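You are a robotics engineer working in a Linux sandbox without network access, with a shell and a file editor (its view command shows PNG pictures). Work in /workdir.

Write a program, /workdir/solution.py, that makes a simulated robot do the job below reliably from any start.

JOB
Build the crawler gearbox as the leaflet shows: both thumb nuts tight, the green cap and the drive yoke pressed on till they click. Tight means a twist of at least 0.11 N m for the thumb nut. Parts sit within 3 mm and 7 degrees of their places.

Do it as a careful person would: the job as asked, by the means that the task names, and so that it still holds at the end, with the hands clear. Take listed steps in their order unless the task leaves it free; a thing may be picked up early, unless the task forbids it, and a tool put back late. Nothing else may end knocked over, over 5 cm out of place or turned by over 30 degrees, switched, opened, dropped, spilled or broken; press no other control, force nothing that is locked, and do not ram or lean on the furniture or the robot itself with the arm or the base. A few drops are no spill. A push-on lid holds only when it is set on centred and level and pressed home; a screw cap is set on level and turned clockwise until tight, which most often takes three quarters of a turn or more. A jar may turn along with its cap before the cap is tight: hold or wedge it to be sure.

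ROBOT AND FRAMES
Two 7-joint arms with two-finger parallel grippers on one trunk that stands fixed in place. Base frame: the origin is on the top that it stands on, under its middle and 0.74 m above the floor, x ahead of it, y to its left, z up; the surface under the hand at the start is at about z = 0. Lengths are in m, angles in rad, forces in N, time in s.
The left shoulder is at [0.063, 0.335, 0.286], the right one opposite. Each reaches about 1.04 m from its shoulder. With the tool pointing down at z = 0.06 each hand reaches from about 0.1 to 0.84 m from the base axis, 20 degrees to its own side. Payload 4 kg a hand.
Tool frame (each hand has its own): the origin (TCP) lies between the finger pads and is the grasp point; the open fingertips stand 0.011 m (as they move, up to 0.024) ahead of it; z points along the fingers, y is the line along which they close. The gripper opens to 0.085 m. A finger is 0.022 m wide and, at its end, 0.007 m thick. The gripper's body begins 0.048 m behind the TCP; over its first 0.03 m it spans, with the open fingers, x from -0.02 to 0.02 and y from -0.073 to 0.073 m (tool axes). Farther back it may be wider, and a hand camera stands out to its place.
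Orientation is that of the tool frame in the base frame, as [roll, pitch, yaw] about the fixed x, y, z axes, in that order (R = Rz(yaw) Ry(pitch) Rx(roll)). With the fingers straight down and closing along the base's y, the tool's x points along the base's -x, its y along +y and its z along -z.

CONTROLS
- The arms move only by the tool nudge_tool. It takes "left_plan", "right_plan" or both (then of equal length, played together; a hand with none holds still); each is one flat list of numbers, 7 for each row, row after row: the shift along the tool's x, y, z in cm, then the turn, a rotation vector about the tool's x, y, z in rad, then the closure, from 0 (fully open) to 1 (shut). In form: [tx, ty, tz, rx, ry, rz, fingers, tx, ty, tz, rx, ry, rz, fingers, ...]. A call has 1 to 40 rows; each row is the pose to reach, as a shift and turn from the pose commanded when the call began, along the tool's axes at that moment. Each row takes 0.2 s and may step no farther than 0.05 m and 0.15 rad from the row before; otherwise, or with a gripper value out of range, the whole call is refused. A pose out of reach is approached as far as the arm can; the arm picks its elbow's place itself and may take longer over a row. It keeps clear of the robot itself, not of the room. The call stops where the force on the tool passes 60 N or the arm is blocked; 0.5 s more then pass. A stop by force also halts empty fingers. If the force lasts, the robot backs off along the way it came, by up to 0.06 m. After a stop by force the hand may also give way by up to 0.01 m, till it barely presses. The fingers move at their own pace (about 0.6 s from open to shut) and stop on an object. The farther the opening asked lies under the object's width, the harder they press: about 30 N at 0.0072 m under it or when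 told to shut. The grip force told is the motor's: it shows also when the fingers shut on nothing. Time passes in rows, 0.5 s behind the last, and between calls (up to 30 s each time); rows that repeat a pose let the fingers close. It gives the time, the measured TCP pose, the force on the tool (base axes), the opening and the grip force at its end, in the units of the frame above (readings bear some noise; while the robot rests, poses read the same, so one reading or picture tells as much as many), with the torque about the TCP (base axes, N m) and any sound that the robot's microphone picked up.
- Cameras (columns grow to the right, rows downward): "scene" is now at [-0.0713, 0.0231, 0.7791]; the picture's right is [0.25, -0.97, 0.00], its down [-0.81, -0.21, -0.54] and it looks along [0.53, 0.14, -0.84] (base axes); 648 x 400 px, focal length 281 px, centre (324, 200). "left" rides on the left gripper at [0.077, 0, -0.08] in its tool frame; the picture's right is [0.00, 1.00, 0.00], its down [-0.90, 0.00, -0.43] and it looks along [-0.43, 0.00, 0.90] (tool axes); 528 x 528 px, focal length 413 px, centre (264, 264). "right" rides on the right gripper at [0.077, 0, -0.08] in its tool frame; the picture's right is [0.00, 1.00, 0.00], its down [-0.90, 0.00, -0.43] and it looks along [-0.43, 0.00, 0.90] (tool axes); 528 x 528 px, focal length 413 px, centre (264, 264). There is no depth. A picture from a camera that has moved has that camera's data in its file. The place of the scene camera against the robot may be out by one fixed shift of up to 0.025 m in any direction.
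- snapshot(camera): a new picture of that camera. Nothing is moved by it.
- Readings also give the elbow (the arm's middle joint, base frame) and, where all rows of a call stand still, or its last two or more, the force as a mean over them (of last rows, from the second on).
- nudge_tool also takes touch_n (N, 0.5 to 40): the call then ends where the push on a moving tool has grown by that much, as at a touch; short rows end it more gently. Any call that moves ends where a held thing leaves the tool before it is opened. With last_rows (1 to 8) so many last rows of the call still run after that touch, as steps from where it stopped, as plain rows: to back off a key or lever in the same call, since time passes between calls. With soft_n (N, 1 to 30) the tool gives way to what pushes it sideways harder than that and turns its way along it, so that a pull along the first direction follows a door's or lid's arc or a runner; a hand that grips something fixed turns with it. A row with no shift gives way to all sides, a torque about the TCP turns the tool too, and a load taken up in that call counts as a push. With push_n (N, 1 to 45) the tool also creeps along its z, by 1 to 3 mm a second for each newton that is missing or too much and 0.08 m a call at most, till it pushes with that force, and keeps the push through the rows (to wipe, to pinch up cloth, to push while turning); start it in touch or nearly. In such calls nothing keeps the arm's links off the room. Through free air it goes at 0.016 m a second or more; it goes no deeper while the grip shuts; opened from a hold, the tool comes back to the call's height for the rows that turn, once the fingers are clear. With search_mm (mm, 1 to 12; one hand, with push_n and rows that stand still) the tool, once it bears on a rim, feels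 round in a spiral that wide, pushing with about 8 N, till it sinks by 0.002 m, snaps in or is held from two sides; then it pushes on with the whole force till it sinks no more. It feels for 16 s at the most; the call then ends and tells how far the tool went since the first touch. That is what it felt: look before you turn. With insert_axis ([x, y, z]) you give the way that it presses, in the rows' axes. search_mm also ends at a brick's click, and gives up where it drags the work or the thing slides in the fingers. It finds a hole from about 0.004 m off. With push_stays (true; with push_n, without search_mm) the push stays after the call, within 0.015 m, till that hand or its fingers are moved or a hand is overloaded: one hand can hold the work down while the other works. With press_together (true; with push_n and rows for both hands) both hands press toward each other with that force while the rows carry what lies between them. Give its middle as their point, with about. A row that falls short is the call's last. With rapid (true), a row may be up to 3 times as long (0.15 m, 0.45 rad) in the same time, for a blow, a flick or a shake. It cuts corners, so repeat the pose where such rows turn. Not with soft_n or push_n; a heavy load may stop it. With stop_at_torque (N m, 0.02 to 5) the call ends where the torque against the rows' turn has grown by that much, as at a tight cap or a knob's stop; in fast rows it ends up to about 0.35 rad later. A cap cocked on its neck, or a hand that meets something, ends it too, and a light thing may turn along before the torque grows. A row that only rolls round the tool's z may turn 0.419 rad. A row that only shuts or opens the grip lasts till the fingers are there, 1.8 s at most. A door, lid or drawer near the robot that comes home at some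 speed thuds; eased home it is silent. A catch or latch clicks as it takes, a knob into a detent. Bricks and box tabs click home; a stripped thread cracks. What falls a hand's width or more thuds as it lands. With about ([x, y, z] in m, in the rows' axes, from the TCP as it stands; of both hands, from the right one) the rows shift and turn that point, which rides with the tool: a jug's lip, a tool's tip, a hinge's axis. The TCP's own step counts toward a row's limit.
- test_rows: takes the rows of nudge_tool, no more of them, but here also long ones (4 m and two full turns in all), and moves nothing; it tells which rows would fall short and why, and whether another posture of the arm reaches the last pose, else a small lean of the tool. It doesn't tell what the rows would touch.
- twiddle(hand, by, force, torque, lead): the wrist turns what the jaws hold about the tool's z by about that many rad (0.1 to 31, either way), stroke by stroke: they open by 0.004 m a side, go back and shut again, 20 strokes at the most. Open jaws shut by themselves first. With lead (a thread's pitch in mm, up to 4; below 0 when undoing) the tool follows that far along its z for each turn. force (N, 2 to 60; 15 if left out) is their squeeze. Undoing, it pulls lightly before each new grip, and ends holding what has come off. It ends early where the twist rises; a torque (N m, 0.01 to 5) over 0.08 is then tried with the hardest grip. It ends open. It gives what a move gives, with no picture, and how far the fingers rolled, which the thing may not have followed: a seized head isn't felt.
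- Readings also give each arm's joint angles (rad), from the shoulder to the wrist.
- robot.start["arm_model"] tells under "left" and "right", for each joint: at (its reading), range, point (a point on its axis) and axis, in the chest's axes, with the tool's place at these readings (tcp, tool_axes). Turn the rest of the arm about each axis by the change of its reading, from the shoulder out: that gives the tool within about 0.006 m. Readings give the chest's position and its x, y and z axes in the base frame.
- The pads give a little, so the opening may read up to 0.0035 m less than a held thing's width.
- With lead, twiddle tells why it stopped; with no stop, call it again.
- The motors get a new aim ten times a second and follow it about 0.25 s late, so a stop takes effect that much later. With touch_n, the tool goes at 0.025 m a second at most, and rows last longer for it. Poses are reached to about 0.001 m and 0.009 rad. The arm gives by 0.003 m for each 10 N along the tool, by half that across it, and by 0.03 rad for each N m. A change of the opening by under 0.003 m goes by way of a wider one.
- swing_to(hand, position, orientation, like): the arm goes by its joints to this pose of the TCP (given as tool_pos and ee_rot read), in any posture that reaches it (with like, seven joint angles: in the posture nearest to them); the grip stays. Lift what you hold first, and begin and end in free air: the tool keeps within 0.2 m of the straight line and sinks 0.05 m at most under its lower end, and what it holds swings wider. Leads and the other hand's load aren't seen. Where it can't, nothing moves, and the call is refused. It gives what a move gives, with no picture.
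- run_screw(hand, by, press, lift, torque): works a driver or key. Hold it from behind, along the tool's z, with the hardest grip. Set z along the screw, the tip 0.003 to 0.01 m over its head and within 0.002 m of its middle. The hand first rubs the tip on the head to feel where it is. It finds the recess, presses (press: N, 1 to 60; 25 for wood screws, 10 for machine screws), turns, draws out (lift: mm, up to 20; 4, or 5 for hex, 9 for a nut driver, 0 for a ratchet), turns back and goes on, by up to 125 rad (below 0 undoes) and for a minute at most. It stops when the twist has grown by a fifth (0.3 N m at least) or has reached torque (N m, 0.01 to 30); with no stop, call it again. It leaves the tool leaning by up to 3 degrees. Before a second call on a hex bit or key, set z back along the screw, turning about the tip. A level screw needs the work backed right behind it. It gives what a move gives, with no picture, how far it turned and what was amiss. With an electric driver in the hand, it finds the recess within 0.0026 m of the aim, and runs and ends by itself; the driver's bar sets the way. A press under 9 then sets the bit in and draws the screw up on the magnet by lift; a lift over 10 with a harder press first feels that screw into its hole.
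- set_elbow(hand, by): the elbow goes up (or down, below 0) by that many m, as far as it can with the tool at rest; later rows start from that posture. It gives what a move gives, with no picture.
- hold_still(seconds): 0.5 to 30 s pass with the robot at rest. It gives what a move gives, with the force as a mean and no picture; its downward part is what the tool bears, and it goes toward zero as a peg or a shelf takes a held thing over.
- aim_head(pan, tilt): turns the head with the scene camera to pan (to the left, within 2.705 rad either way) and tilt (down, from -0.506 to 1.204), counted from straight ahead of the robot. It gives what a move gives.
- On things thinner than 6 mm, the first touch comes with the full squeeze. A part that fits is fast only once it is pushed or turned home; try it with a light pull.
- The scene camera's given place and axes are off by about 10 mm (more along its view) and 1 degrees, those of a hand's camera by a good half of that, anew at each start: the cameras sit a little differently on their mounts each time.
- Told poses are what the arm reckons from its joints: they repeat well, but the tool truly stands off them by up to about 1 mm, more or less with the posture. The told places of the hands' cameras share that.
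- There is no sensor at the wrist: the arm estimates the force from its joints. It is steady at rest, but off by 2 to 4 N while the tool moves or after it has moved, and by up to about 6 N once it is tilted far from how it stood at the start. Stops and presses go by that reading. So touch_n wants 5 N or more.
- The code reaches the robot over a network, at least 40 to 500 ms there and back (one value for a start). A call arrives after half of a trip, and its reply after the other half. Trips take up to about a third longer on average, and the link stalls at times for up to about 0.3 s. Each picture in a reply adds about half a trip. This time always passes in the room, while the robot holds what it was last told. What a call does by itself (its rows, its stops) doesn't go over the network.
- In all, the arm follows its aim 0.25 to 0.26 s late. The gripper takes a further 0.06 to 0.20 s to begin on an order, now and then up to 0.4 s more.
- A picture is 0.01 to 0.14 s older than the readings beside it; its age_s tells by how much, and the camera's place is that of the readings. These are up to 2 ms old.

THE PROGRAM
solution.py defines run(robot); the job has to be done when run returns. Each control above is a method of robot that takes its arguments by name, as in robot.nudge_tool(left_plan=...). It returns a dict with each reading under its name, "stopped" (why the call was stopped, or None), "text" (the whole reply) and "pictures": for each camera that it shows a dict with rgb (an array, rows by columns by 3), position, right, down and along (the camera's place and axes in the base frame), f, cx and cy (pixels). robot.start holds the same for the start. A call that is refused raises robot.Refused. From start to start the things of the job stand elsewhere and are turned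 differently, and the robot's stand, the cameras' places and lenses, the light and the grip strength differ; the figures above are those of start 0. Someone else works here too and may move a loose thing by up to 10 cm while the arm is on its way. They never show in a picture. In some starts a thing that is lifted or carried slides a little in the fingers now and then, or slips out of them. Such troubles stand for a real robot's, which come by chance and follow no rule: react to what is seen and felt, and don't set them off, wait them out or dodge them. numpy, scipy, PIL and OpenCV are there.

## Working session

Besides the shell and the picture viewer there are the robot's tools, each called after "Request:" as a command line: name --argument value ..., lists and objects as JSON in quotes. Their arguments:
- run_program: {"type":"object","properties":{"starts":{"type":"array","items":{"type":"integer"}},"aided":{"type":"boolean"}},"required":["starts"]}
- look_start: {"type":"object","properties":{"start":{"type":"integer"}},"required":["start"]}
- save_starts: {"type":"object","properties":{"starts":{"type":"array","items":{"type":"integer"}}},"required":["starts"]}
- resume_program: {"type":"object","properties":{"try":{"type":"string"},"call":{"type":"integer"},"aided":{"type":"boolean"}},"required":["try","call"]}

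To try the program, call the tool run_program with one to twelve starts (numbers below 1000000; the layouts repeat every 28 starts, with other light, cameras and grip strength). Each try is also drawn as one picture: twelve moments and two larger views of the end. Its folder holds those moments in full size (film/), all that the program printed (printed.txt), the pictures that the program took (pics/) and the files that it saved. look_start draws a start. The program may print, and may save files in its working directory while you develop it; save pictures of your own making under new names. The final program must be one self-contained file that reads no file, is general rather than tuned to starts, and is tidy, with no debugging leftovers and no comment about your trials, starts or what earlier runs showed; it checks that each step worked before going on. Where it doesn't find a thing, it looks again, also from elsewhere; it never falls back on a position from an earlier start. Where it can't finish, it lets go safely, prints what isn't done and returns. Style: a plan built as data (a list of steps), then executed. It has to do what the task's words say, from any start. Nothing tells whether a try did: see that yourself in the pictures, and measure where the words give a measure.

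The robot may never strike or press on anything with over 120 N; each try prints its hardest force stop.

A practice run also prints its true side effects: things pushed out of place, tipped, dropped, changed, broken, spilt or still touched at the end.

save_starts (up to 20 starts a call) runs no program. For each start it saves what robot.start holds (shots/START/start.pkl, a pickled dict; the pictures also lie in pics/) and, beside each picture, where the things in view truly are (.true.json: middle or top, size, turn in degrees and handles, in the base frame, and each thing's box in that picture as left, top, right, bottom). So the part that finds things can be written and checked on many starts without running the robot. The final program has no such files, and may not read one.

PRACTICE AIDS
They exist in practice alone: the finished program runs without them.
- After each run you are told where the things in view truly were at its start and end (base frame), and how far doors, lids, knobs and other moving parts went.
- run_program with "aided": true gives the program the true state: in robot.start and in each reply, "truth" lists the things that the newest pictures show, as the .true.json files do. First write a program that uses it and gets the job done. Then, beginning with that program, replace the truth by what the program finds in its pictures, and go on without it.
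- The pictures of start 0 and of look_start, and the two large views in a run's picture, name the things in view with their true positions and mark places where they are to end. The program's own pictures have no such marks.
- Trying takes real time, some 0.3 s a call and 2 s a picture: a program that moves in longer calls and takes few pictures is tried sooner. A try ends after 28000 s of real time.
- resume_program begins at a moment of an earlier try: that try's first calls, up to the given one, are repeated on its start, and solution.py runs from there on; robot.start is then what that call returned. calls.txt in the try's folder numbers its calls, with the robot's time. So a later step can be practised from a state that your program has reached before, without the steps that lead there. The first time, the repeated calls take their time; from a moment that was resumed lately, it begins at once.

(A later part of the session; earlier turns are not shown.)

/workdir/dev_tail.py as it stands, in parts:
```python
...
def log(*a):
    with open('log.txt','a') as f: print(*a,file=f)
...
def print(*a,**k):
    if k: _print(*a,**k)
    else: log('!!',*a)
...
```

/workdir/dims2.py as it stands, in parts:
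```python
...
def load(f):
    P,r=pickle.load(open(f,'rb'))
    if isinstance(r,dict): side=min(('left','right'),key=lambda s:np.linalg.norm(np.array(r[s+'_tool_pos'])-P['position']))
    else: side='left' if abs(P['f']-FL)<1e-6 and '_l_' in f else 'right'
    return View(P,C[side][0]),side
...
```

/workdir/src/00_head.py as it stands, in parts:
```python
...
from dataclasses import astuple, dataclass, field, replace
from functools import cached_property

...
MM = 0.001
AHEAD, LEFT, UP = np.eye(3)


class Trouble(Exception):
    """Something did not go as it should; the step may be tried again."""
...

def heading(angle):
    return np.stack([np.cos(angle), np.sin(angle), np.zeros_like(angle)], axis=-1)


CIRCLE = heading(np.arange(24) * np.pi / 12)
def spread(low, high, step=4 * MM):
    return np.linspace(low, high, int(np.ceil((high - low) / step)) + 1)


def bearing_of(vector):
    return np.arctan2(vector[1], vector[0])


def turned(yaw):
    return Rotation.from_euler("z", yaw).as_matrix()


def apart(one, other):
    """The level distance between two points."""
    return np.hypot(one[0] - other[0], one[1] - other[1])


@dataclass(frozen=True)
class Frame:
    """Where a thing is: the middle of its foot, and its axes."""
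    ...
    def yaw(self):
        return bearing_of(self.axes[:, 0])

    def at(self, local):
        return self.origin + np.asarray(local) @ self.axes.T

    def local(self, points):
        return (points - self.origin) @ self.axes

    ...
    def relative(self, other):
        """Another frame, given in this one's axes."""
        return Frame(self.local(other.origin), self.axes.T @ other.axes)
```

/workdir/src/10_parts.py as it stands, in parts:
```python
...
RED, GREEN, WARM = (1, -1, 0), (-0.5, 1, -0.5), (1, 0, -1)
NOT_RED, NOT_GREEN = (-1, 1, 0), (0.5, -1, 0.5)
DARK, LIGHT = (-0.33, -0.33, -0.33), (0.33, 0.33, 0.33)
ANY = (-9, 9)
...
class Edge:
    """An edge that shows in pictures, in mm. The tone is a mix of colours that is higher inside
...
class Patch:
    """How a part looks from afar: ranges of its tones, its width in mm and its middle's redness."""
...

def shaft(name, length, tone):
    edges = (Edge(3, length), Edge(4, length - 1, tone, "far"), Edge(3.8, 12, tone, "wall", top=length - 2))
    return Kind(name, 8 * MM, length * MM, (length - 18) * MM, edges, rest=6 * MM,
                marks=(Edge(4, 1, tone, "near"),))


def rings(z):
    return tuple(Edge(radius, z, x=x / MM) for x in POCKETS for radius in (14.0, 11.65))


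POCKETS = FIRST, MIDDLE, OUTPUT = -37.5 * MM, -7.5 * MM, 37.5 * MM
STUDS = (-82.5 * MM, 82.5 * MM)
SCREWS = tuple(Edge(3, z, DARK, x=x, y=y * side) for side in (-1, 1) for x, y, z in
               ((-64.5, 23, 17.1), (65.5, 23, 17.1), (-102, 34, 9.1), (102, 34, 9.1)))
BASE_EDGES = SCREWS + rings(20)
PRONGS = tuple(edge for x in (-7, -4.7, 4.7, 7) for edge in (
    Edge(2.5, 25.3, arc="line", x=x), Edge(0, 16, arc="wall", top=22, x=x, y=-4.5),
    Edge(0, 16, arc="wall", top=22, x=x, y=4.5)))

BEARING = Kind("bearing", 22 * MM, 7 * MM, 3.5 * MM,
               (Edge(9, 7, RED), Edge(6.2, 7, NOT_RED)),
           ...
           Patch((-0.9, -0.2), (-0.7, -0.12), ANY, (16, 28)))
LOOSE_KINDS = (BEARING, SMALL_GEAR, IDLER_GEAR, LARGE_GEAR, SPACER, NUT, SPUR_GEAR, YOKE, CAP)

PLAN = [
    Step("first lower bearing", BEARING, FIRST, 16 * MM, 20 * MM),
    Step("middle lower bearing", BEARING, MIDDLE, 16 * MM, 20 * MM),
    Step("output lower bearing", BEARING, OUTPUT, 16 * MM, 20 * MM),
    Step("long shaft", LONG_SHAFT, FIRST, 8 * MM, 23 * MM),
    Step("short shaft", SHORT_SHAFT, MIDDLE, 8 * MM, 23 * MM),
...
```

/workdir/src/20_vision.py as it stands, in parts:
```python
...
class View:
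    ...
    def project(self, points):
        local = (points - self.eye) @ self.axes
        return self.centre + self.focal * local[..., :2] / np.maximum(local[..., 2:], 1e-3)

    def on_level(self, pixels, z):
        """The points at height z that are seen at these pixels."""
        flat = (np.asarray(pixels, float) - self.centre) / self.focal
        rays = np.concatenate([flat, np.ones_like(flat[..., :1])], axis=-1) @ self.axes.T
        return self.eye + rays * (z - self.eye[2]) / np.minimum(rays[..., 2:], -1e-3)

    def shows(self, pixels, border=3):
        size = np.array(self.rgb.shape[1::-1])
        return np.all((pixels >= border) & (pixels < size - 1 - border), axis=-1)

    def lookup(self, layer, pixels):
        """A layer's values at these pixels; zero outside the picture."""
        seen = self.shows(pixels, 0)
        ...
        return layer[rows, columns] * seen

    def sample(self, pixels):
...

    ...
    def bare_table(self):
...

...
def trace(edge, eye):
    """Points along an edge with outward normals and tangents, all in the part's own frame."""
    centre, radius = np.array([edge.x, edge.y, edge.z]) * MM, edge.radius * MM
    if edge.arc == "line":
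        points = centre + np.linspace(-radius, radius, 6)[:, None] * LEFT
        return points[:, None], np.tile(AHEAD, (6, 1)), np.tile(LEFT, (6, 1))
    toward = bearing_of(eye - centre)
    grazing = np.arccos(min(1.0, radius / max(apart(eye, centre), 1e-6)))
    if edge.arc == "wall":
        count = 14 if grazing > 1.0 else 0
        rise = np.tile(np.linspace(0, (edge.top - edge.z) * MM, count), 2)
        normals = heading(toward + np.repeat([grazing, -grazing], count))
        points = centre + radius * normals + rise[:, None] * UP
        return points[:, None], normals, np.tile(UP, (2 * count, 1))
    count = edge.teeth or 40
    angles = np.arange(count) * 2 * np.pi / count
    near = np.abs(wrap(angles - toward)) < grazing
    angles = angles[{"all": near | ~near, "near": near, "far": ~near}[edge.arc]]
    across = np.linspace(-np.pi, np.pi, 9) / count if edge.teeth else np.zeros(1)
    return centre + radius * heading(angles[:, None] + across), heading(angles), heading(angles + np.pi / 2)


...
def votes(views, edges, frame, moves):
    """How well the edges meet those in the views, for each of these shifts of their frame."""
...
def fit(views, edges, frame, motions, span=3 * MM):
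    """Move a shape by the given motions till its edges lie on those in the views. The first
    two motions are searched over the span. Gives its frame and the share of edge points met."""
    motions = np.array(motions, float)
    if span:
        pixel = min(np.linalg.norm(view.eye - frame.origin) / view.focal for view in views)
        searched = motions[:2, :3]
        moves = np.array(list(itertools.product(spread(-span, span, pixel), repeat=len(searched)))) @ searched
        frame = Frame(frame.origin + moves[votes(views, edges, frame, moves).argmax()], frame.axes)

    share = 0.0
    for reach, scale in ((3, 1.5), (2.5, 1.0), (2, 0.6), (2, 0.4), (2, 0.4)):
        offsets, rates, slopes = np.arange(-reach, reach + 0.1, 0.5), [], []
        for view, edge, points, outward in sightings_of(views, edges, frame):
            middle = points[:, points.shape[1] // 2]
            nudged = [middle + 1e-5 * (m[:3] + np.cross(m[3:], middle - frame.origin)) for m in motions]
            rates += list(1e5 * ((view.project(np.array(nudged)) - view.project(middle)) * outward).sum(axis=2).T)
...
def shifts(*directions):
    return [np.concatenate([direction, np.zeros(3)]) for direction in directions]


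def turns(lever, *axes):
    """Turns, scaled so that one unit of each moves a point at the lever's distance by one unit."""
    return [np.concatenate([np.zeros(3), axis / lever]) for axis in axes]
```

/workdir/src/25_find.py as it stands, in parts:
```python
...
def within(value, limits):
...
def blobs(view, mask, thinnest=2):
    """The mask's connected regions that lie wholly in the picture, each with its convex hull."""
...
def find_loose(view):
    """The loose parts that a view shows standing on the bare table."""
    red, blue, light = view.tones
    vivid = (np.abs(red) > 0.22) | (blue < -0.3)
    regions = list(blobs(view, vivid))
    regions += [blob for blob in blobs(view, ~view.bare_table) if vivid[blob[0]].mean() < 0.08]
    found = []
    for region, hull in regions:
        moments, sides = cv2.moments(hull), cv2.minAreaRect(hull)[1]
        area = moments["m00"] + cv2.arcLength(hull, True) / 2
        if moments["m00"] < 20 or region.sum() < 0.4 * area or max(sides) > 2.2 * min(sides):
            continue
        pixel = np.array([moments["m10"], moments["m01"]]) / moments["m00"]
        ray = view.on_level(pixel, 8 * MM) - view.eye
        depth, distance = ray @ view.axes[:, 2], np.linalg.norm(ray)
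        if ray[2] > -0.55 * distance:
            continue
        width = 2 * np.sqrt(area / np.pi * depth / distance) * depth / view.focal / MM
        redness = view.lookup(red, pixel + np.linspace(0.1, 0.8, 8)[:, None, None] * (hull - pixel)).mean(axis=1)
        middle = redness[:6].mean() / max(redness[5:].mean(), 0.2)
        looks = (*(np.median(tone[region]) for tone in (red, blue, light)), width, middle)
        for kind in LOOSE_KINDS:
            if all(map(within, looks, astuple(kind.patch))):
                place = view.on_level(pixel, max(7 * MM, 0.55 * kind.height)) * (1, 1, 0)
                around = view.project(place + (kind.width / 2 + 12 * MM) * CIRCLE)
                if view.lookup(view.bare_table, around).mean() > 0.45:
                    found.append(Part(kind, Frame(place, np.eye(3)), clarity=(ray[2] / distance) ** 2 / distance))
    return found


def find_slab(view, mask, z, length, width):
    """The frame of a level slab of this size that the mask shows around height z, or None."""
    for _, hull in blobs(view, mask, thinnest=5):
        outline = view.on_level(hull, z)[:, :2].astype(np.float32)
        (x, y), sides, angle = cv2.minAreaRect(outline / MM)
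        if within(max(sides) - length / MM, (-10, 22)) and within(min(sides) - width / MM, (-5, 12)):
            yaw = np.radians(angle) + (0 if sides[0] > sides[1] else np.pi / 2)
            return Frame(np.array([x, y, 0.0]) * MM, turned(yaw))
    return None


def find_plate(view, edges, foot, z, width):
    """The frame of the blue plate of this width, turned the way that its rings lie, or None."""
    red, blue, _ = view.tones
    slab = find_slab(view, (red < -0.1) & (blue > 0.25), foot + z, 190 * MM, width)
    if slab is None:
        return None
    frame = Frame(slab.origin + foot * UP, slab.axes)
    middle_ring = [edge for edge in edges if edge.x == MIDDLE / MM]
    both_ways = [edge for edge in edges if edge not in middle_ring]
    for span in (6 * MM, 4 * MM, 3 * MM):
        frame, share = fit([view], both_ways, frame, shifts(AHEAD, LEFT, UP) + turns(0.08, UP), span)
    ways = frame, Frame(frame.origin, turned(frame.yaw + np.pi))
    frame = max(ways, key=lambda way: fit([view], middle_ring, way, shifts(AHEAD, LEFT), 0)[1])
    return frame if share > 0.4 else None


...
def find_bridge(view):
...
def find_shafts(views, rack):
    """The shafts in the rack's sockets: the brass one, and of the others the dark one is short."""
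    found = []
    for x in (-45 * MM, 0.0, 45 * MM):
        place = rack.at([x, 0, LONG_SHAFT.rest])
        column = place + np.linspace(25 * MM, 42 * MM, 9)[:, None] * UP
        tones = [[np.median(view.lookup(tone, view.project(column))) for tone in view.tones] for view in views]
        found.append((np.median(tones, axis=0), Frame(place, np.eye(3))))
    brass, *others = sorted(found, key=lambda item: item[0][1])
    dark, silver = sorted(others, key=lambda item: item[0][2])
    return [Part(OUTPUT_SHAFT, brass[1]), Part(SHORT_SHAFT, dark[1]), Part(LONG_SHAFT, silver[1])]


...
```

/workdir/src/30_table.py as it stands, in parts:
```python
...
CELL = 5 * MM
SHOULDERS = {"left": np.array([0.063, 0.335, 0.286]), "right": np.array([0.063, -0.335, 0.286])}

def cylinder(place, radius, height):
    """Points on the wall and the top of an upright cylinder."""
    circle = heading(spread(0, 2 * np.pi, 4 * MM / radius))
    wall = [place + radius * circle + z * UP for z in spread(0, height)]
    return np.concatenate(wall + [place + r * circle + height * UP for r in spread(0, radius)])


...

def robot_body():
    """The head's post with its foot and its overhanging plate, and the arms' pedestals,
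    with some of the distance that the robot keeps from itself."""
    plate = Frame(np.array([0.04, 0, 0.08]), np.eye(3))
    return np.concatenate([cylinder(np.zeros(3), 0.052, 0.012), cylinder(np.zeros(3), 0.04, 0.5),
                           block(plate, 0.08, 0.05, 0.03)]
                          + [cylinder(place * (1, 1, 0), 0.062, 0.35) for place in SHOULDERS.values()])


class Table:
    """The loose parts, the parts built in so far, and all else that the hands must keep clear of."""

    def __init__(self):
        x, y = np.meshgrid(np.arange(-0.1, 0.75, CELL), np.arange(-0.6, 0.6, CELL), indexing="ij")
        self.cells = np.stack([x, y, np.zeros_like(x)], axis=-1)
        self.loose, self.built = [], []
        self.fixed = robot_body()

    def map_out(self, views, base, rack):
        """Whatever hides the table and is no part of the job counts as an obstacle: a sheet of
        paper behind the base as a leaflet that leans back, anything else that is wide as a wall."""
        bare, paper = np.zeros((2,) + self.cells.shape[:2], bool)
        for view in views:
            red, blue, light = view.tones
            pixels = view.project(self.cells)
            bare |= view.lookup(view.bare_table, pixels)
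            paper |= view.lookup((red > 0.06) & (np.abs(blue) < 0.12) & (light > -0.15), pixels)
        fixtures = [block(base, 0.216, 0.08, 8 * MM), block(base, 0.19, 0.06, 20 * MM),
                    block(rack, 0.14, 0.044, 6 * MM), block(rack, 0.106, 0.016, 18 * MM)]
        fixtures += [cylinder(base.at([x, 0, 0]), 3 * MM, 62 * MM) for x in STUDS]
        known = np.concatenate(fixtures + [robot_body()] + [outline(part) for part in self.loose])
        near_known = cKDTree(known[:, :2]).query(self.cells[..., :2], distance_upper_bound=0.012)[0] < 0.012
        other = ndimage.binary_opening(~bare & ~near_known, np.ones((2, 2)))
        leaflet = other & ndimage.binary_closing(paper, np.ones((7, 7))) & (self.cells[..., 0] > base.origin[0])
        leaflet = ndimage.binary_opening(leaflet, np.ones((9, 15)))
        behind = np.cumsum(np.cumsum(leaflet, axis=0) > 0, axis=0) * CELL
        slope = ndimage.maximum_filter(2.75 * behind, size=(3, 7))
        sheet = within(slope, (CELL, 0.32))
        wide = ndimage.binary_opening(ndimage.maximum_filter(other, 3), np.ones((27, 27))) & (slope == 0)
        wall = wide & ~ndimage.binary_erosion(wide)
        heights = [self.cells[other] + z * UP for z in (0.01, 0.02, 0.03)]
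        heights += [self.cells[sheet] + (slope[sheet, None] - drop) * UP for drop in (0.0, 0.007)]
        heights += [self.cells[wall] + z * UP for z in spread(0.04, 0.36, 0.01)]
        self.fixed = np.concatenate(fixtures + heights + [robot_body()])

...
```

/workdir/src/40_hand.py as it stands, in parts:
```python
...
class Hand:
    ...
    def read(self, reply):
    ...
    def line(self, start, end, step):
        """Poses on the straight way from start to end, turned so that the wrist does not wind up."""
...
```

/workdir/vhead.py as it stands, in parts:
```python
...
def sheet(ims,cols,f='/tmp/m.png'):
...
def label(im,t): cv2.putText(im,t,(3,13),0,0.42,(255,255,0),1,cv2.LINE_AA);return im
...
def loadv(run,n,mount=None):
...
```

View /workdir/start0/pics/000_scene.png

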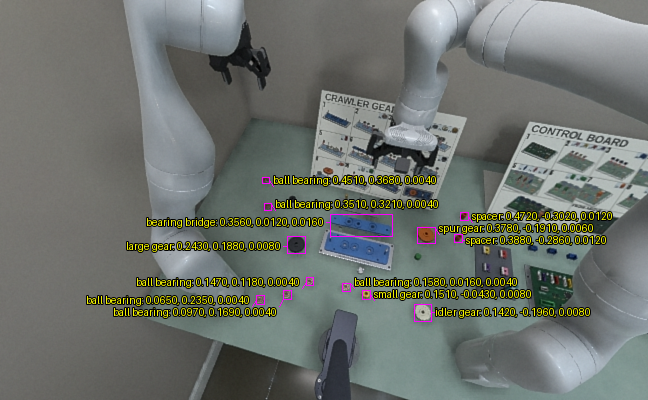

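```bash
cd /workdir; grep -h "heard" runs/021_start*/log.txt | sed 's/.*w[0-9.]* //' | cut -c1-200 | sort | uniq -c | sort -rn | head; grep -h twiddle runs/021_start9/log.txt | cut -c1-520; grep -h "^cal left" runs/02*/log.txt | sed 's/.*\] \[/[/' | tr '\n' ' '; grep -n "bridge" runs/021_start9/log.txt | head; grep -A4 "approach bridge" runs/021_start9/log.txt | cut -c1-150
```

```text
      4 heard: snap
      1 10: TOUCH
  #632 twiddle {'by': 25.0, 'lead': 1.0, 'torque': 0.15} t1022 [227.4  40.2  78.9] F [2.3, -0.1, -0.6] M [0.12, 0.57, 0.23] w35.7 fingers rolled: 16.581 | strokes: 6
  #633 twiddle {'by': 25.0, 'lead': 1.0, 'torque': 0.15} t1092 [227.3  40.1  77.6] F [2.1, 0.6, -0.9] M [0.02, 0.55, 0.06] w35.7 fingers rolled: 15.708 | strokes: 6
  #634 twiddle {'by': 25.0, 'lead': 1.0, 'torque': 0.15} t1142 [227.1  39.5  76.3] F [1.6, 0.5, -0.8] M [-0.08, 0.53, 0.21] w35.7 fingers rolled: 6.597 | strokes: 6 | stopped: the twist at the wrist rose to the torque asked for
  #665 twiddle {'by': 25.0, 'lead': 1.0, 'torque': 0.15} t1247 [ 226.5 -125.2   77.2] F [1.9, 1.3, -0.7] M [-0.16, 0.61, 0.21] w35.1 fingers rolled: 17.279 | strokes: 6
  #666 twiddle {'by': 25.0, 'lead': 1.0, 'torque': 0.15} t1317 [ 226.4 -125.1   74.2] F [0.0, 0.2, -1.5] M [0.12, 0.14, 0.13] w35.1 fingers rolled: 15.708 | strokes: 6
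  #667 twiddle {'by': 25.0, 'lead': 1.0, 'torque': 0.15} t1355 [ 227.2 -125.6   73.3] F [0.3, 0.7, -0.5] M [-0.03, 0.2, 0.16] w35.1 fingers rolled: 5.009 | strokes: 4 | stopped: the twist at the wrist rose to the torque asked for
[277.  108.4   0. ] -1.5712 [227.1 -43.3   0. ] -1.5702 [226.6   9.5   0. ] -1.5678 [227.7  57.2  -0. ] -1.57 [277.9 -93.2   0. ] -1.5699 [277.7 -92.2  -0. ] -1.5688 [277.7   5.6  -0. ] -1.5715 [277.8   9.2   0. ] -1.5693 [227.  -43.3  -0. ] -1.5698 [227.7  57.1   0. ] -1.5694 [277.8 -93.3   0. ] -1.569 [228.3 -42.9   0. ] -1.5706 [227.9 -41.1   0. ] -1.5706 [277.2   8.   -0. ] -1.5685 [224.8 -40.9  -0. ] -1.5709 109:STEP 11 bridge call 477
110: approach bridge [305.2 -40.7  10.8] right head 1.53 lean 0.00
 approach bridge [305.2 -40.7  10.8] right head 1.53 lean 0.00
 located v97 [306.8 -42.5  11.1] yaw -1.611
 in_hand v98 [0.37, -0.59, 0.0] hold [-0.5 -0.  24.1] w33.9 share 0.54
 in_hand v99 [0.48, -0.78, 0.0] hold [-0.5 -0.  24.1] w33.9 share 0.36
 in_hand v100 [0.39, -0.68, 0.0] hold [-0.5 -0.  24.1] w33.9 share 0.48
```

```bash
cd /workdir; grep -h "10: TOUCH" runs/021_start*/log.txt | grep heard | cut -c1-250; cat > t14.py <<'E'
from vhead import *
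ims=[]
for n in range(101,135):
    V=loadv('021_start9',n);F=Frame(np.array([306.8,-42.5,0])*MM,turned(-1.611))
    if V.shows(V.project(F.at([[-.09,0,0],[.09,0,0]]))).all():
        g=np.stack(np.meshgrid(np.arange(-110,110,.25),np.arange(40,-40,-.25),[11.]),-1)[:,:,0]*MM
        im=V.sample(V.project(F.at(g))).clip(0,255).astype(np.uint8).copy();ims.append(label(im,str(n)))
        for x in range(-100,101,20): cv2.putText(im,str(x),(int((x+110)*4)-8,315),0,.35,(255,255,0));cv2.line(im,(int((x+110)*4),295),(int((x+110)*4),303),(255,255,0))
print(len(ims));sheet(ims[:2],1)
E
python3 t14.py
```

```text
  #731 nudge_tool {'touch_n': 6.0} t1447 [224.9 -78.5  80.7] F [0.2, 1.3, 1.5] M [-0.29, 0.15, 0.16] w16.8 heard: snap | stopped in row 10: TOUCH
6
```

View /tmp/m.png

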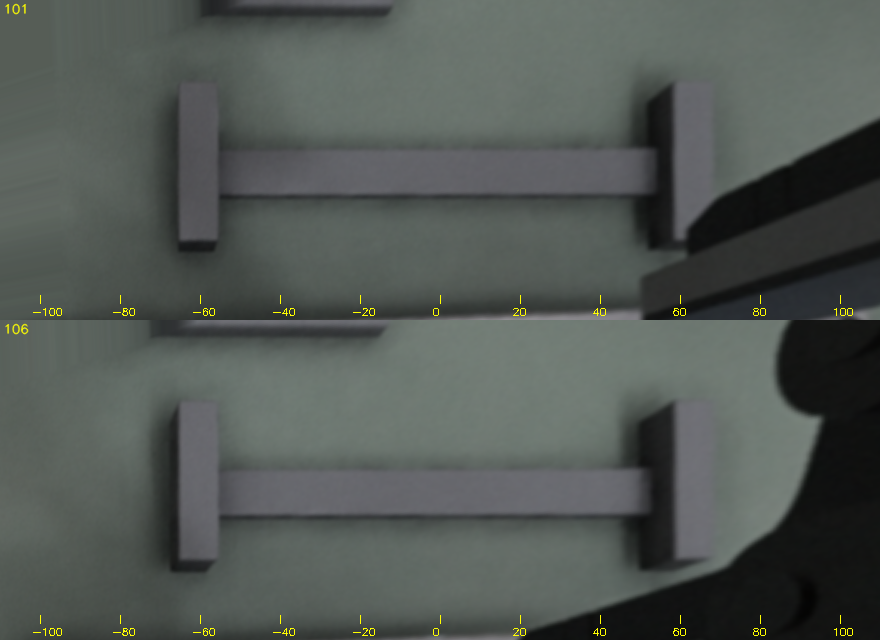

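```bash
cd /workdir; mkdir -p old && cp -r src old/src_ctx3 && cp dev_tail.py old/
python3 - <<'E'
import re
p='src/00_head.py';s=open(p).read()
s=s.replace('''def heading(angle):''','''def nearest(angle, period, wanted):
    """The angle, give or take whole periods, that lies nearest to the one wanted."""
    return angle + period * np.round((wanted - angle) / period)


def heading(angle):''')
s=s.replace('''def turned(yaw):
    return Rotation.from_euler("z", yaw).as_matrix()
''','''def turned(yaw, tilt=0.0):
    """Axes whose z is tilted from the upright toward the bearing yaw."""
    cy, sy, ct, st = np.cos(yaw), np.sin(yaw), np.cos(tilt), np.sin(tilt)
    return np.array([[cy * ct, -sy, cy * st], [sy * ct, cy, sy * st], [-st, 0.0, ct]])
''')
s=s.replace('''        return bearing_of(self.axes[:, 0])
''','''        return bearing_of(self.axes[:, 1]) - np.pi / 2
''')
s=s.replace('''        return Frame(self.local(other.origin), self.axes.T @ other.axes)
''','''        return Frame(self.local(other.origin), self.axes.T @ other.axes)

    def moved(self, shift):
        return Frame(self.origin + shift, self.axes)


def cylinder(place, radius, height):
    """Points on the wall and the top of an upright cylinder."""
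    circle = heading(spread(0, 2 * np.pi, 4 * MM / radius))
    wall = [place + radius * circle + z * UP for z in spread(0, height)]
    return np.concatenate(wall + [place + r * circle + height * UP for r in spread(0, radius)])


def block(place, length, width, height):
    """Points that fill a block standing on a place."""
    sides = spread(-length / 2, length / 2), spread(-width / 2, width / 2), spread(0, height, 6 * MM)
    return place + np.stack(np.meshgrid(*sides), axis=-1).reshape(-1, 3)
''')
s=s.replace("AHEAD, LEFT, UP = np.eye(3)\n","AHEAD, LEFT, UP = np.eye(3)\nZERO = np.zeros(3)\nQUARTER = np.pi / 2\n")
open(p,'w').write(s)

p='src/10_parts.py';s=open(p).read()
a=s.index('@dataclass(frozen=True)\nclass Kind');b=s.index('@dataclass(frozen=True)\nclass Step')
s=s[:a]+'''@dataclass(frozen=True, eq=False)
class Kind:
    """A kind of part. Its body is made of discs (radius, from z, to z; in mm); the fingers take
    the first, with their tips at the height tip above its foot. Marks are edges that show only
    at times; signs are edges that tell its ends apart where its shape does not."""
    name: str
    width: float
    tip: float
    body: tuple
    edges: tuple
    patch: Patch = None
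    rest: float = 0.0
    length: float = 0.0
    marks: tuple = ()
    signs: tuple = ()
    reversible: bool = False

    @cached_property
    def height(self):
        return max(top for _, _, top in self.body) * MM

    @cached_property
    def hulls(self):
        """The corner points of each convex piece of its body."""
        box = np.array(list(itertools.product((-0.5, 0.5), (-0.5, 0.5), (0,)))) * (self.length, self.width, 0)
        return [np.concatenate([(box if self.length else radius * MM * CIRCLE) + z * MM * UP for z in ends])
                for radius, *ends in self.body]

    @cached_property
    def corners(self):
        return np.concatenate(self.hulls)

    @cached_property
    def reach(self):
        """How far it extends from its middle."""
        return np.linalg.norm(self.corners - self.height / 2 * UP, axis=1).max()

    @cached_property
    def skin(self):
        if self.length:
            return block(ZERO, self.length, self.width, self.height)
        return np.concatenate([cylinder(low * MM * UP, radius * MM, (top - low) * MM) for radius, low, top in self.body])


@dataclass(eq=False)
class Part:
    """A part on the table. One that is astray does not stand upright where parts are kept."""
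    kind: Kind
    frame: Frame
    clarity: float = 0.0
    astray: bool = False
    examined: bool = False

    @property
    def outline(self):
        return self.frame.at(self.kind.skin)

    @property
    def middle(self):
        return self.frame.at(self.kind.height / 2 * UP)


'''+s[b:]
a=s.index('def shaft(');b=s.index('def rings(')
s=s[:a]+'''def shaft(name, length, tone, grooved):
    edges = (Edge(3, length), Edge(4, length - 1, tone, "far"), Edge(3.8, 12, tone, "wall", top=length - 2))
    groove = tuple(Edge(3.8, length - depth, None, "near") for depth in (4.4, 5.6) if grooved)
    return Kind(name, 8 * MM, (length - 18) * MM, ((4, length - 28, length), (4, 0, length - 28)), edges,
                rest=6 * MM, marks=(Edge(4, 1, tone, "near"),), signs=groove, reversible=not grooved)


'''+s[b:]
a=s.index('BEARING = Kind');b=s.index('LOOSE_KINDS')
s=s[:a]+'''BEARING = Kind("bearing", 22 * MM, 4 * MM, ((11, 0, 7),),
               (Edge(9, 7, RED), Edge(6.2, 7, NOT_RED)),
               Patch((0.25, 9), (-0.25, 0.3), ANY, (14, 27), (-9, 0.62)), reversible=True)
LONG_SHAFT = shaft("long shaft", 66, None, True)
SHORT_SHAFT = shaft("short shaft", 45, DARK, False)
OUTPUT_SHAFT = shaft("output shaft", 56, WARM, True)
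SMALL_GEAR = Kind("small gear", 20 * MM, 3 * MM, ((10.7, 0, 15),),
                  (Edge(4.8, 14.6, DARK), Edge(7.2, 14.5, LIGHT, "near"),
                   Edge(11.1, 13.6, WARM, "far", 16), Edge(11.1, 1, WARM, "near", 16)),
                  Patch((0.1, 0.45), (-1.2, -0.35), ANY, (20, 34)), reversible=True)
IDLER_GEAR = Kind("idler gear", 39 * MM, 3 * MM, ((20.7, 0, 15),),
                  (Edge(4.3, 14.5, DARK), Edge(8.75, 14.6, LIGHT, "near"), Edge(14.85, 13.8, DARK, "far"),
                   Edge(21.3, 13.8, LIGHT, "all", 32)),
                  Patch((0.06, 0.25), (-0.15, 0.06), (0.0, 9), (37, 52)), reversible=True)
LARGE_GEAR = Kind("large gear", 49 * MM, 3 * MM, ((25.5, 0, 15),),
                  (Edge(4.5, 14.7, DARK), Edge(8.7, 14.7, LIGHT, "near"), Edge(19.4, 14.3, None, "far"),
                   Edge(25.8, 14.3, DARK, "far", 40), Edge(25.9, 1.3, DARK, "near", 40)),
                  Patch((-0.05, 0.15), (0.07, 0.3), (-9, -0.3), (44, 62)), reversible=True)
SPACER = Kind("spacer", 15 * MM, 6 * MM, ((7.6, 0, 24),),
              (Edge(3.6, 24), Edge(7.8, 24, RED, "far"), Edge(7.8, 4, RED, "wall", top=22),
               Edge(7.6, 0, RED, "near")),
              Patch((0.25, 9), (-0.25, 0.3), ANY, (14, 30), (0.42, 9)), reversible=True)
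BRIDGE = Kind("bridge", 34 * MM, 1 * MM, ((17, 0, 8),),
              rings(9.7) + tuple(Edge(3.4, 6, DARK, x=x / MM) for x in STUDS), rest=11 * MM, length=190 * MM)
NUT = Kind("thumb nut", 24 * MM, 7 * MM, ((11.8, 7, 17), (6.5, 0, 7)),
           (Edge(3.25, 17.2, DARK), Edge(11.85, 17.2, DARK, "far", 30), Edge(11.8, 7, DARK, "near", 30)),
           Patch((-0.05, 0.15), (0.05, 0.3), (-9, -0.45), (19, 31)))
SPUR_GEAR = Kind("spur gear", 49 * MM, 2.5 * MM, ((25.2, 0, 12),),
                 (Edge(4.1, 11.3, DARK), Edge(8.5, 11.3, LIGHT, "near"), Edge(19.9, 10.5, DARK, "far"),
                  Edge(25.5, 10.5, WARM, "far", 62), Edge(25.4, 1, WARM, "near", 62)),
                 Patch((0.4, 9), (-1.2, -0.25), ANY, (45, 62)), reversible=True)
YOKE = Kind("drive yoke", 17 * MM, 3 * MM, ((8.5, 0, 14), (6, 14, 25)),
            (Edge(8.5, 14.3, NOT_GREEN), Edge(8.5, 14.3), Edge(8.2, 0.9, None, "near")),
            Patch((0.03, 0.18), (0.02, 0.18), (-0.45, 9), (12, 26)), marks=PRONGS)
CAP = Kind("green cap", 18 * MM, 4 * MM, ((8.9, 0, 13), (7.4, 13, 15)),
           (Edge(8.85, 13, None, "far"), Edge(7.15, 15), Edge(8.7, -0.3, None, "near"),
            Edge(8.85, 2, None, "wall", top=12)),
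           Patch((-0.9, -0.2), (-0.7, -0.12), ANY, (16, 28)), signs=(Edge(4.2, 0, DARK), Edge(7.15, 15)))
'''+s[b:]
open(p,'w').write(s)

p='src/25_find.py';s=open(p).read()
a=s.index('        redness = view.lookup(red');b=s.index('def find_slab')
s=s[:a]+'''        middle = view.lookup(red, pixel + np.linspace(0.1, 0.6, 6)[:, None, None] * (hull - pixel)).mean()
        looks = (*(np.median(tone[region]) for tone in (red, blue, light)), width, middle)
        alike = [Part(kind, Frame(view.on_level(pixel, max(7 * MM, 0.55 * kind.height)) * (1, 1, 0), np.eye(3)),
                      clarity=(ray[2] / distance) ** 2 / distance)
                 for kind in LOOSE_KINDS if all(map(within, looks, astuple(kind.patch)))]
        if alike:
            part = max(alike, key=lambda part: fit([view], part.kind.edges, part.frame, shifts(AHEAD, LEFT))[1])
            around = view.project(part.frame.at((part.kind.width / 2 + 12 * MM) * CIRCLE))
            if view.lookup(view.bare_table, around).mean() > 0.45:
                found.append(part)
    return found


'''+s[b:]
s=s.replace("    frame = Frame(slab.origin + foot * UP, slab.axes)\n","    frame = slab.moved(foot * UP)\n")
s=s.replace("(0 if sides[0] > sides[1] else np.pi / 2)","(0 if sides[0] > sides[1] else QUARTER)")
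open(p,'w').write(s)
p='src/20_vision.py';s=open(p).read()
s=s.replace("frame = Frame(frame.origin + moves[votes(views, edges, frame, moves).argmax()], frame.axes)","frame = frame.moved(moves[votes(views, edges, frame, moves).argmax()])")
s=s.replace("np.concatenate([direction, np.zeros(3)])","np.concatenate([direction, ZERO])").replace("np.concatenate([np.zeros(3), axis / lever])","np.concatenate([ZERO, axis / lever])").replace("heading(angles + np.pi / 2)","heading(angles + QUARTER)")
open(p,'w').write(s)
E
cat > src/27_strays.py <<'E'
# ---------------------------------------------------------------------------
# Finding a part that has fallen and lies anyhow
# ---------------------------------------------------------------------------

@dataclass
class Novelty:
    """What is new in a view, and where known things may hide more of it."""
    view: View
    region: np.ndarray
    hidden: np.ndarray
    corner: np.ndarray = field(default_factory=lambda: np.zeros(2, int))

    @classmethod
    def besides(cls, view, known):
        """Whatever a view shows besides the bare table and these points."""
        pixels = view.project(known)
        columns, rows = np.rint(pixels[view.shows(pixels, 0)]).astype(int).T
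        free = np.ones(view.bare_table.shape, np.uint8)
        free[rows, columns] = 0
        hidden = cv2.distanceTransform(free, cv2.DIST_L2, 3) < 3.5 * MM * view.focal / view.eye[2]
        return cls(view, ~view.bare_table & ~hidden, hidden)

    @classmethod
    def since(cls, view, earlier):
        """Whatever has come into a view since an earlier one from nearly the same place."""
        pixels = np.indices(view.bare_table.shape)[::-1].transpose(1, 2, 0)
        before = earlier.sample(earlier.project(view.on_level(pixels, 25 * MM)))
        now, before = (np.log(cv2.GaussianBlur(image, (0, 0), 0.8).clip(0) + 10) for image in (view.image, before))
        red, green, blue = np.moveaxis(now - before - np.median(now - before, axis=(0, 1)), -1, 0)
        changed = (np.hypot(red - green, blue - green) > 0.09) | (np.abs(green) > 0.4)
        return cls(view, changed & ~view.bare_table, np.zeros_like(changed))

    def pieces(self, kind):
        """The regions that are of a fitting size for this kind of part, each with its place."""
        length, width, thickness = np.sort(np.ptp(kind.corners, axis=0))[::-1]
        for region, hull in blobs(self.view, self.region, thinnest=3):
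            place = self.view.on_level(hull.mean(axis=0), 12 * MM)
            pixel = (place - self.view.eye) @ self.view.axes[:, 2] / self.view.focal
            if within(region.sum() * pixel ** 2, (0.15 * width * thickness, 3 * length * width)):
                yield region, place

    def around(self, kind, place):
        """The piece of it that may belong to a part at about this place, or None."""
        regions = [region for region, spot in self.pieces(kind) if apart(spot, place) < kind.reach + 10 * MM]
        if not regions:
            return None
        region = ndimage.binary_fill_holes(np.any(regions, axis=0))
        middle = np.array(ndimage.center_of_mass(region)[::-1])
        half = 2 * kind.reach * self.view.focal / np.linalg.norm(place - self.view.eye) + 8
        low, high = np.maximum(middle - half, 0).astype(int), (middle + half).astype(int)
        window = np.s_[low[1]:high[1], low[0]:high[0]]
        return Novelty(self.view, region[window], self.hidden[window], low)

    def overlap(self, kind, frame):
        """The share that this region and the part's outline have in common."""
        drawn = np.zeros(self.region.shape, np.uint8)
        for hull in kind.hulls:
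            pixels = 16 * (self.view.project(frame.at(hull)) - self.corner)
            cv2.fillConvexPoly(drawn, cv2.convexHull(pixels.astype(np.int32)), 1, shift=4)
        drawn = drawn.view(bool)
        return np.count_nonzero(drawn & self.region) / np.count_nonzero(self.region | drawn & ~self.hidden)


def meeting_point(novelties):
    """The point nearest to the lines of sight through the regions' middles."""
    normal, right = np.zeros((3, 3)), np.zeros(3)
    for novelty in novelties:
        view, pixel = novelty.view, novelty.corner + ndimage.center_of_mass(novelty.region)[::-1]
        ray = view.on_level(pixel, 0.0) - view.eye
        across = np.eye(3) - np.outer(ray, ray) / (ray @ ray)
        normal, right = normal + across, right + across @ view.eye
    return np.linalg.lstsq(normal, right, rcond=None)[0]


def climb(score, values, steps):
    """Change one value at a time, by ever smaller steps, while the score grows."""
    best, steps = score(values), np.diag(steps)[np.nonzero(steps)]
    for scale in (1, 0.5, 0.25, 0.12):
        start = None
        while best != start:
            start = best
            for step in np.concatenate([steps, -steps]) * scale:
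                if (value := score(values + step)) > best:
                    best, values = value, values + step
    return best, values


def find_stray(kind, novelties, views):
    """The part whose outline explains what is new in several views, or None. Poses in which a
    part can rest, on an end or on its side, and most of all on the table, are preferred."""
    def frame_of(values, grounded):
        axes = turned(*values[3:])
        frame = Frame(values[:3] - kind.height / 2 * axes[:, 2], axes)
        return frame.moved(-grounded * frame.at(kind.corners)[:, 2].min() * UP)

    def overlap(values, grounded):
        frame = frame_of(values, grounded)
        return np.mean([novelty.overlap(kind, frame) for novelty in novelties])

    middle, options = meeting_point(novelties), []
    guesses = [(tilt, True, grounded) for tilt in (0, QUARTER, np.pi) for grounded in (True, False)]
    guesses += [(tilt, False, False) for tilt in (0.4, 1.0, np.pi - 1.0, np.pi - 0.4)]
    for tilt, resting, grounded in guesses:
        if tilt > QUARTER and kind.reversible or tilt > 0.4 and kind is BRIDGE:
            continue
        score = partial(overlap, grounded=grounded)
        start = max((np.append(middle, [yaw, tilt]) for yaw in np.arange(24) * np.pi / 12), key=score)
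        steps = np.array([2 * MM, 2 * MM, 2 * MM * (not grounded), 0.2, 0.2 * (not resting)])
        for half_turn in (0, np.pi):
            share, values = climb(score, start + (0, 0, 0, half_turn, 0), steps)
            options.append((share + 0.02 * resting + 0.03 * grounded, grounded, values))
    share, grounded, values = max(options, key=lambda option: option[0])
    if share < 0.62:
        return None
    frame = frame_of(values, grounded)
    if kind.signs:
        moves = np.array(list(itertools.product((-0.6, 0, 0.6), (-0.6, 0, 0.6), spread(-1.5, 1.5, 0.3)))) * MM
        ways = frame, frame_of(values * (1, 1, 1, 1, -1) + (0, 0, 0, np.pi, np.pi), grounded)
        frame = max(ways, key=lambda way: votes(views, kind.signs, way, moves @ way.axes.T).max())
    stands = grounded and frame.axes[2, 2] > 0.999 and kind is not BRIDGE
    return Part(kind, frame, astray=not stands, examined=True)


E
sed -i 's/^from functools import cached_property/from functools import cached_property, partial/' src/00_head.py
python3 - <<'E'
p='/workdir/src/30_table.py';s=open(p).read()
a=s.index('def cylinder(');b=s.index('        leaflet = other &')
s=s[:a]+'''def robot_body():
    """The head's post with its foot and its overhanging plate, and the arms' pedestals,
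    with some of the distance that the robot keeps from itself."""
    return np.concatenate([cylinder(ZERO, 0.052, 0.012), cylinder(ZERO, 0.04, 0.5),
                           block(np.array([0.04, 0, 0.08]), 0.08, 0.05, 0.03)]
                          + [cylinder(place * (1, 1, 0), 0.062, 0.35) for place in SHOULDERS.values()])


def fixtures(base, rack, stand):
    """The gearbox's base with its rings and studs, the shafts' rack and the bridge's stand."""
    pieces = [(base, block(ZERO, 0.216, 0.08, 8 * MM)), (base, block(ZERO, 0.19, 0.06, 16 * MM)),
              (rack, block(ZERO, 0.14, 0.044, 6 * MM)), (stand, block(ZERO, 0.12, 0.012, 5 * MM))]
    pieces += [(base, cylinder(x * AHEAD, 14 * MM, 20 * MM)) for x in POCKETS]
    pieces += [(base, cylinder(x * AHEAD, 3 * MM, 62 * MM)) for x in STUDS]
    pieces += [(rack, cylinder(x * AHEAD, 8 * MM, 18 * MM)) for x in SOCKETS]
    pieces += [(stand, block(x * AHEAD, 0.012, 0.042, BRIDGE.rest)) for x in (-0.062, 0.062)]
    return np.concatenate([frame.at(points) for frame, points in pieces])


class Table:
    """The loose parts, the parts built in so far, and all else that the hands must keep clear of."""

    def __init__(self):
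        x, y = np.meshgrid(np.arange(-0.1, 0.75, CELL), np.arange(-0.6, 0.6, CELL), indexing="ij")
        self.cells = np.stack([x, y, np.zeros_like(x)], axis=-1)
        self.loose, self.built = [], []
        self.fixed, self.clutter = robot_body(), np.zeros((0, 3))
        self.rests = {}

    def listed(self, kind):
        return [part for part in self.loose if part.kind is kind]

    def lacks(self, kind):
        known = sum(part.kind is kind for part in self.loose + self.built)
        return known < sum(step.kind is kind for step in PLAN)

    def map_out(self, views, base, rack):
        """Whatever hides the table and is no part of the job counts as an obstacle: a sheet of
        paper behind the base as a leaflet that leans back, anything else that is wide as a wall."""
        bare, paper = np.zeros((2,) + self.cells.shape[:2], bool)
        for view in views:
            red, blue, light = view.tones
            pixels = view.project(self.cells)
            bare |= view.lookup(view.bare_table, pixels)
            paper |= view.lookup((red > 0.06) & (np.abs(blue) < 0.12) & (light > -0.15), pixels)
        self.rests = {part.kind: part.frame for part in self.loose if part.kind.rest}
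        stand = self.rests[BRIDGE].moved(-BRIDGE.rest * UP)
        self.fixed = np.concatenate([robot_body(), fixtures(base, rack, stand)])
        known = cKDTree(self.points()[:, :2]).query(self.cells[..., :2], distance_upper_bound=0.012)[0] < 0.012
        other = ndimage.binary_opening(~bare & ~known, np.ones((2, 2)))
'''+s[b:]
a=s.index('        heights = [self.cells[other]')
s=s[:a]+'''        high = [self.cells[sheet] + (slope[sheet, None] - drop) * UP for drop in (0.0, 0.007)]
        high += [self.cells[wall] + z * UP for z in spread(0.04, 0.36, 0.01)]
        self.fixed = np.concatenate([self.fixed] + high)
        self.clutter = np.concatenate([self.cells[other] + z * UP for z in (0.0, 0.01, 0.02, 0.03)])

    def note(self, view):
        """Bring the list of loose parts up to date with a view."""
        for part in list(self.loose):
            spot = part.middle + 0.4 * part.kind.width * CIRCLE
            if view.lookup(view.bare_table, view.project(spot)).all() and part.kind.patch:
                self.loose.remove(part)
        bridge_is_in = any(part.kind is BRIDGE for part in self.built)
        for new in find_loose(view) + ([] if bridge_is_in else find_bridge(view)):
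            same = [part for part in self.loose if apart(part.middle, new.middle) < 14 * MM
                    or part.kind is new.kind is BRIDGE]
            if not same:
                self.loose.append(new)
                away = np.linalg.norm((self.clutter - new.middle)[:, :2], axis=1) > new.kind.reach + 8 * MM
                self.clutter = self.clutter[away]
            elif not same[0].examined and (new.clarity > 0.8 * same[0].clarity or new.kind is same[0].kind):
                same[0].kind, same[0].frame = new.kind, new.frame
                same[0].clarity = max(same[0].clarity, new.clarity)

    def points(self, without=None):
        parts = [part.outline for part in self.loose + self.built if part is not without]
        return np.concatenate([self.fixed, self.clutter] + parts)

    def obstacles(self, without=None):
        return cKDTree(self.points(without))


'''
open(p,'w').write(s)
p='/workdir/src/25_find.py';s=open(p).read()
s=s.replace("for x in (-45 * MM, 0.0, 45 * MM):","for x in SOCKETS:");open(p,'w').write(s)
p='/workdir/src/10_parts.py';s=open(p).read()
s=s.replace("STUDS = (-82.5 * MM, 82.5 * MM)\n","STUDS = (-82.5 * MM, 82.5 * MM)\nSOCKETS = (-45 * MM, 0.0, 45 * MM)\n");open(p,'w').write(s)
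E
python3 - <<'E'
import pickle,numpy as np
from scipy.spatial.transform import Rotation as R
np.set_printoptions(precision=3,suppress=True,linewidth=160)
d=pickle.load(open('/workdir/shots/0/start.pkl','rb'))
for side in ('left','right'):
    m=d['arm_model'][side];print(side,{k:(v if k!='joints' else '') for k,v in m.items()} if isinstance(m,dict) else type(m))
    for j in (m['joints'] if isinstance(m,dict) and 'joints' in m else []): print('  ',j['at'],j['range'])
E
```

```text
left {'at': [0.56549, 0.43127, 1.07809, 1.3528, -0.37682, 1.57394, -2.6714], 'range': [[-3.05433, 3.05433], [-2.19911, 2.19911], [-3.05433, 3.05433], [0.03491, 2.53073], [-3.05433, 3.05433], [-2.04204, 2.04204], [-3.05433, 3.05433]], 'point': [[0.06, 0.33, -0.1283], [0.0629, 0.3345, 0.0], [0.1406, 0.2928, 0.1911], [0.2175, 0.2404, 0.3799], [0.406, 0.3295, 0.3783], [0.5005, 0.3774, 0.3786], [0.5006, 0.3773, 0.2111]], 'axis': [[0.0, 0.0, -1.0], [0.5358, 0.8443, 0.0], [0.353, -0.224, 0.9084], [-0.4223, 0.8283, 0.3684], [0.8915, 0.453, 0.0033], [-0.453, 0.8915, 0.0004], [0.0, 0.0005, -1.0]], 'slides': [False, False, False, False, False, False, False], 'tcp': [0.5006, 0.3773, 0.0691], 'tool_axes': [[-1.0, 0.0, 0.0], [0.0, 1.0, 0.0005], [0.0, 0.0005, -1.0]]}
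right {'at': [0.66235, 0.31119, -0.11606, 1.53467, 0.037, 1.2973, 2.35899], 'range': [[-3.05433, 3.05433], [-2.19911, 2.19911], [-3.05433, 3.05433], [0.03491, 2.53073], [-3.05433, 3.05433], [-2.04204, 2.04204], [-3.05433, 3.05433]], 'point': [[0.06, -0.33, -0.1283], [0.0633, -0.3342, 0.0], [0.118, -0.2997, 0.2003], [0.1644, -0.2555, 0.4008], [0.3022, -0.1094, 0.3449], [0.3744, -0.0373, 0.3163], [0.3744, -0.0371, 0.1489]], 'axis': [[0.0, 0.0, 1.0], [-0.6149, 0.7886, 0.0], [-0.2414, -0.1883, -0.952], [-0.6977, 0.7155, 0.0354], [-0.6828, -0.6791, 0.2695], [-0.7053, 0.7089, -0.0002], [-0.0006, -0.0003, 1.0]], 'slides': [False, False, False, False, False, False, False], 'tcp': [0.3745, -0.0371, 0.0068], 'tool_axes': [[-1.0, -0.0003, -0.0006], [-0.0003, 1.0, 0.0003], [0.0006, 0.0003, -1.0]]}
```

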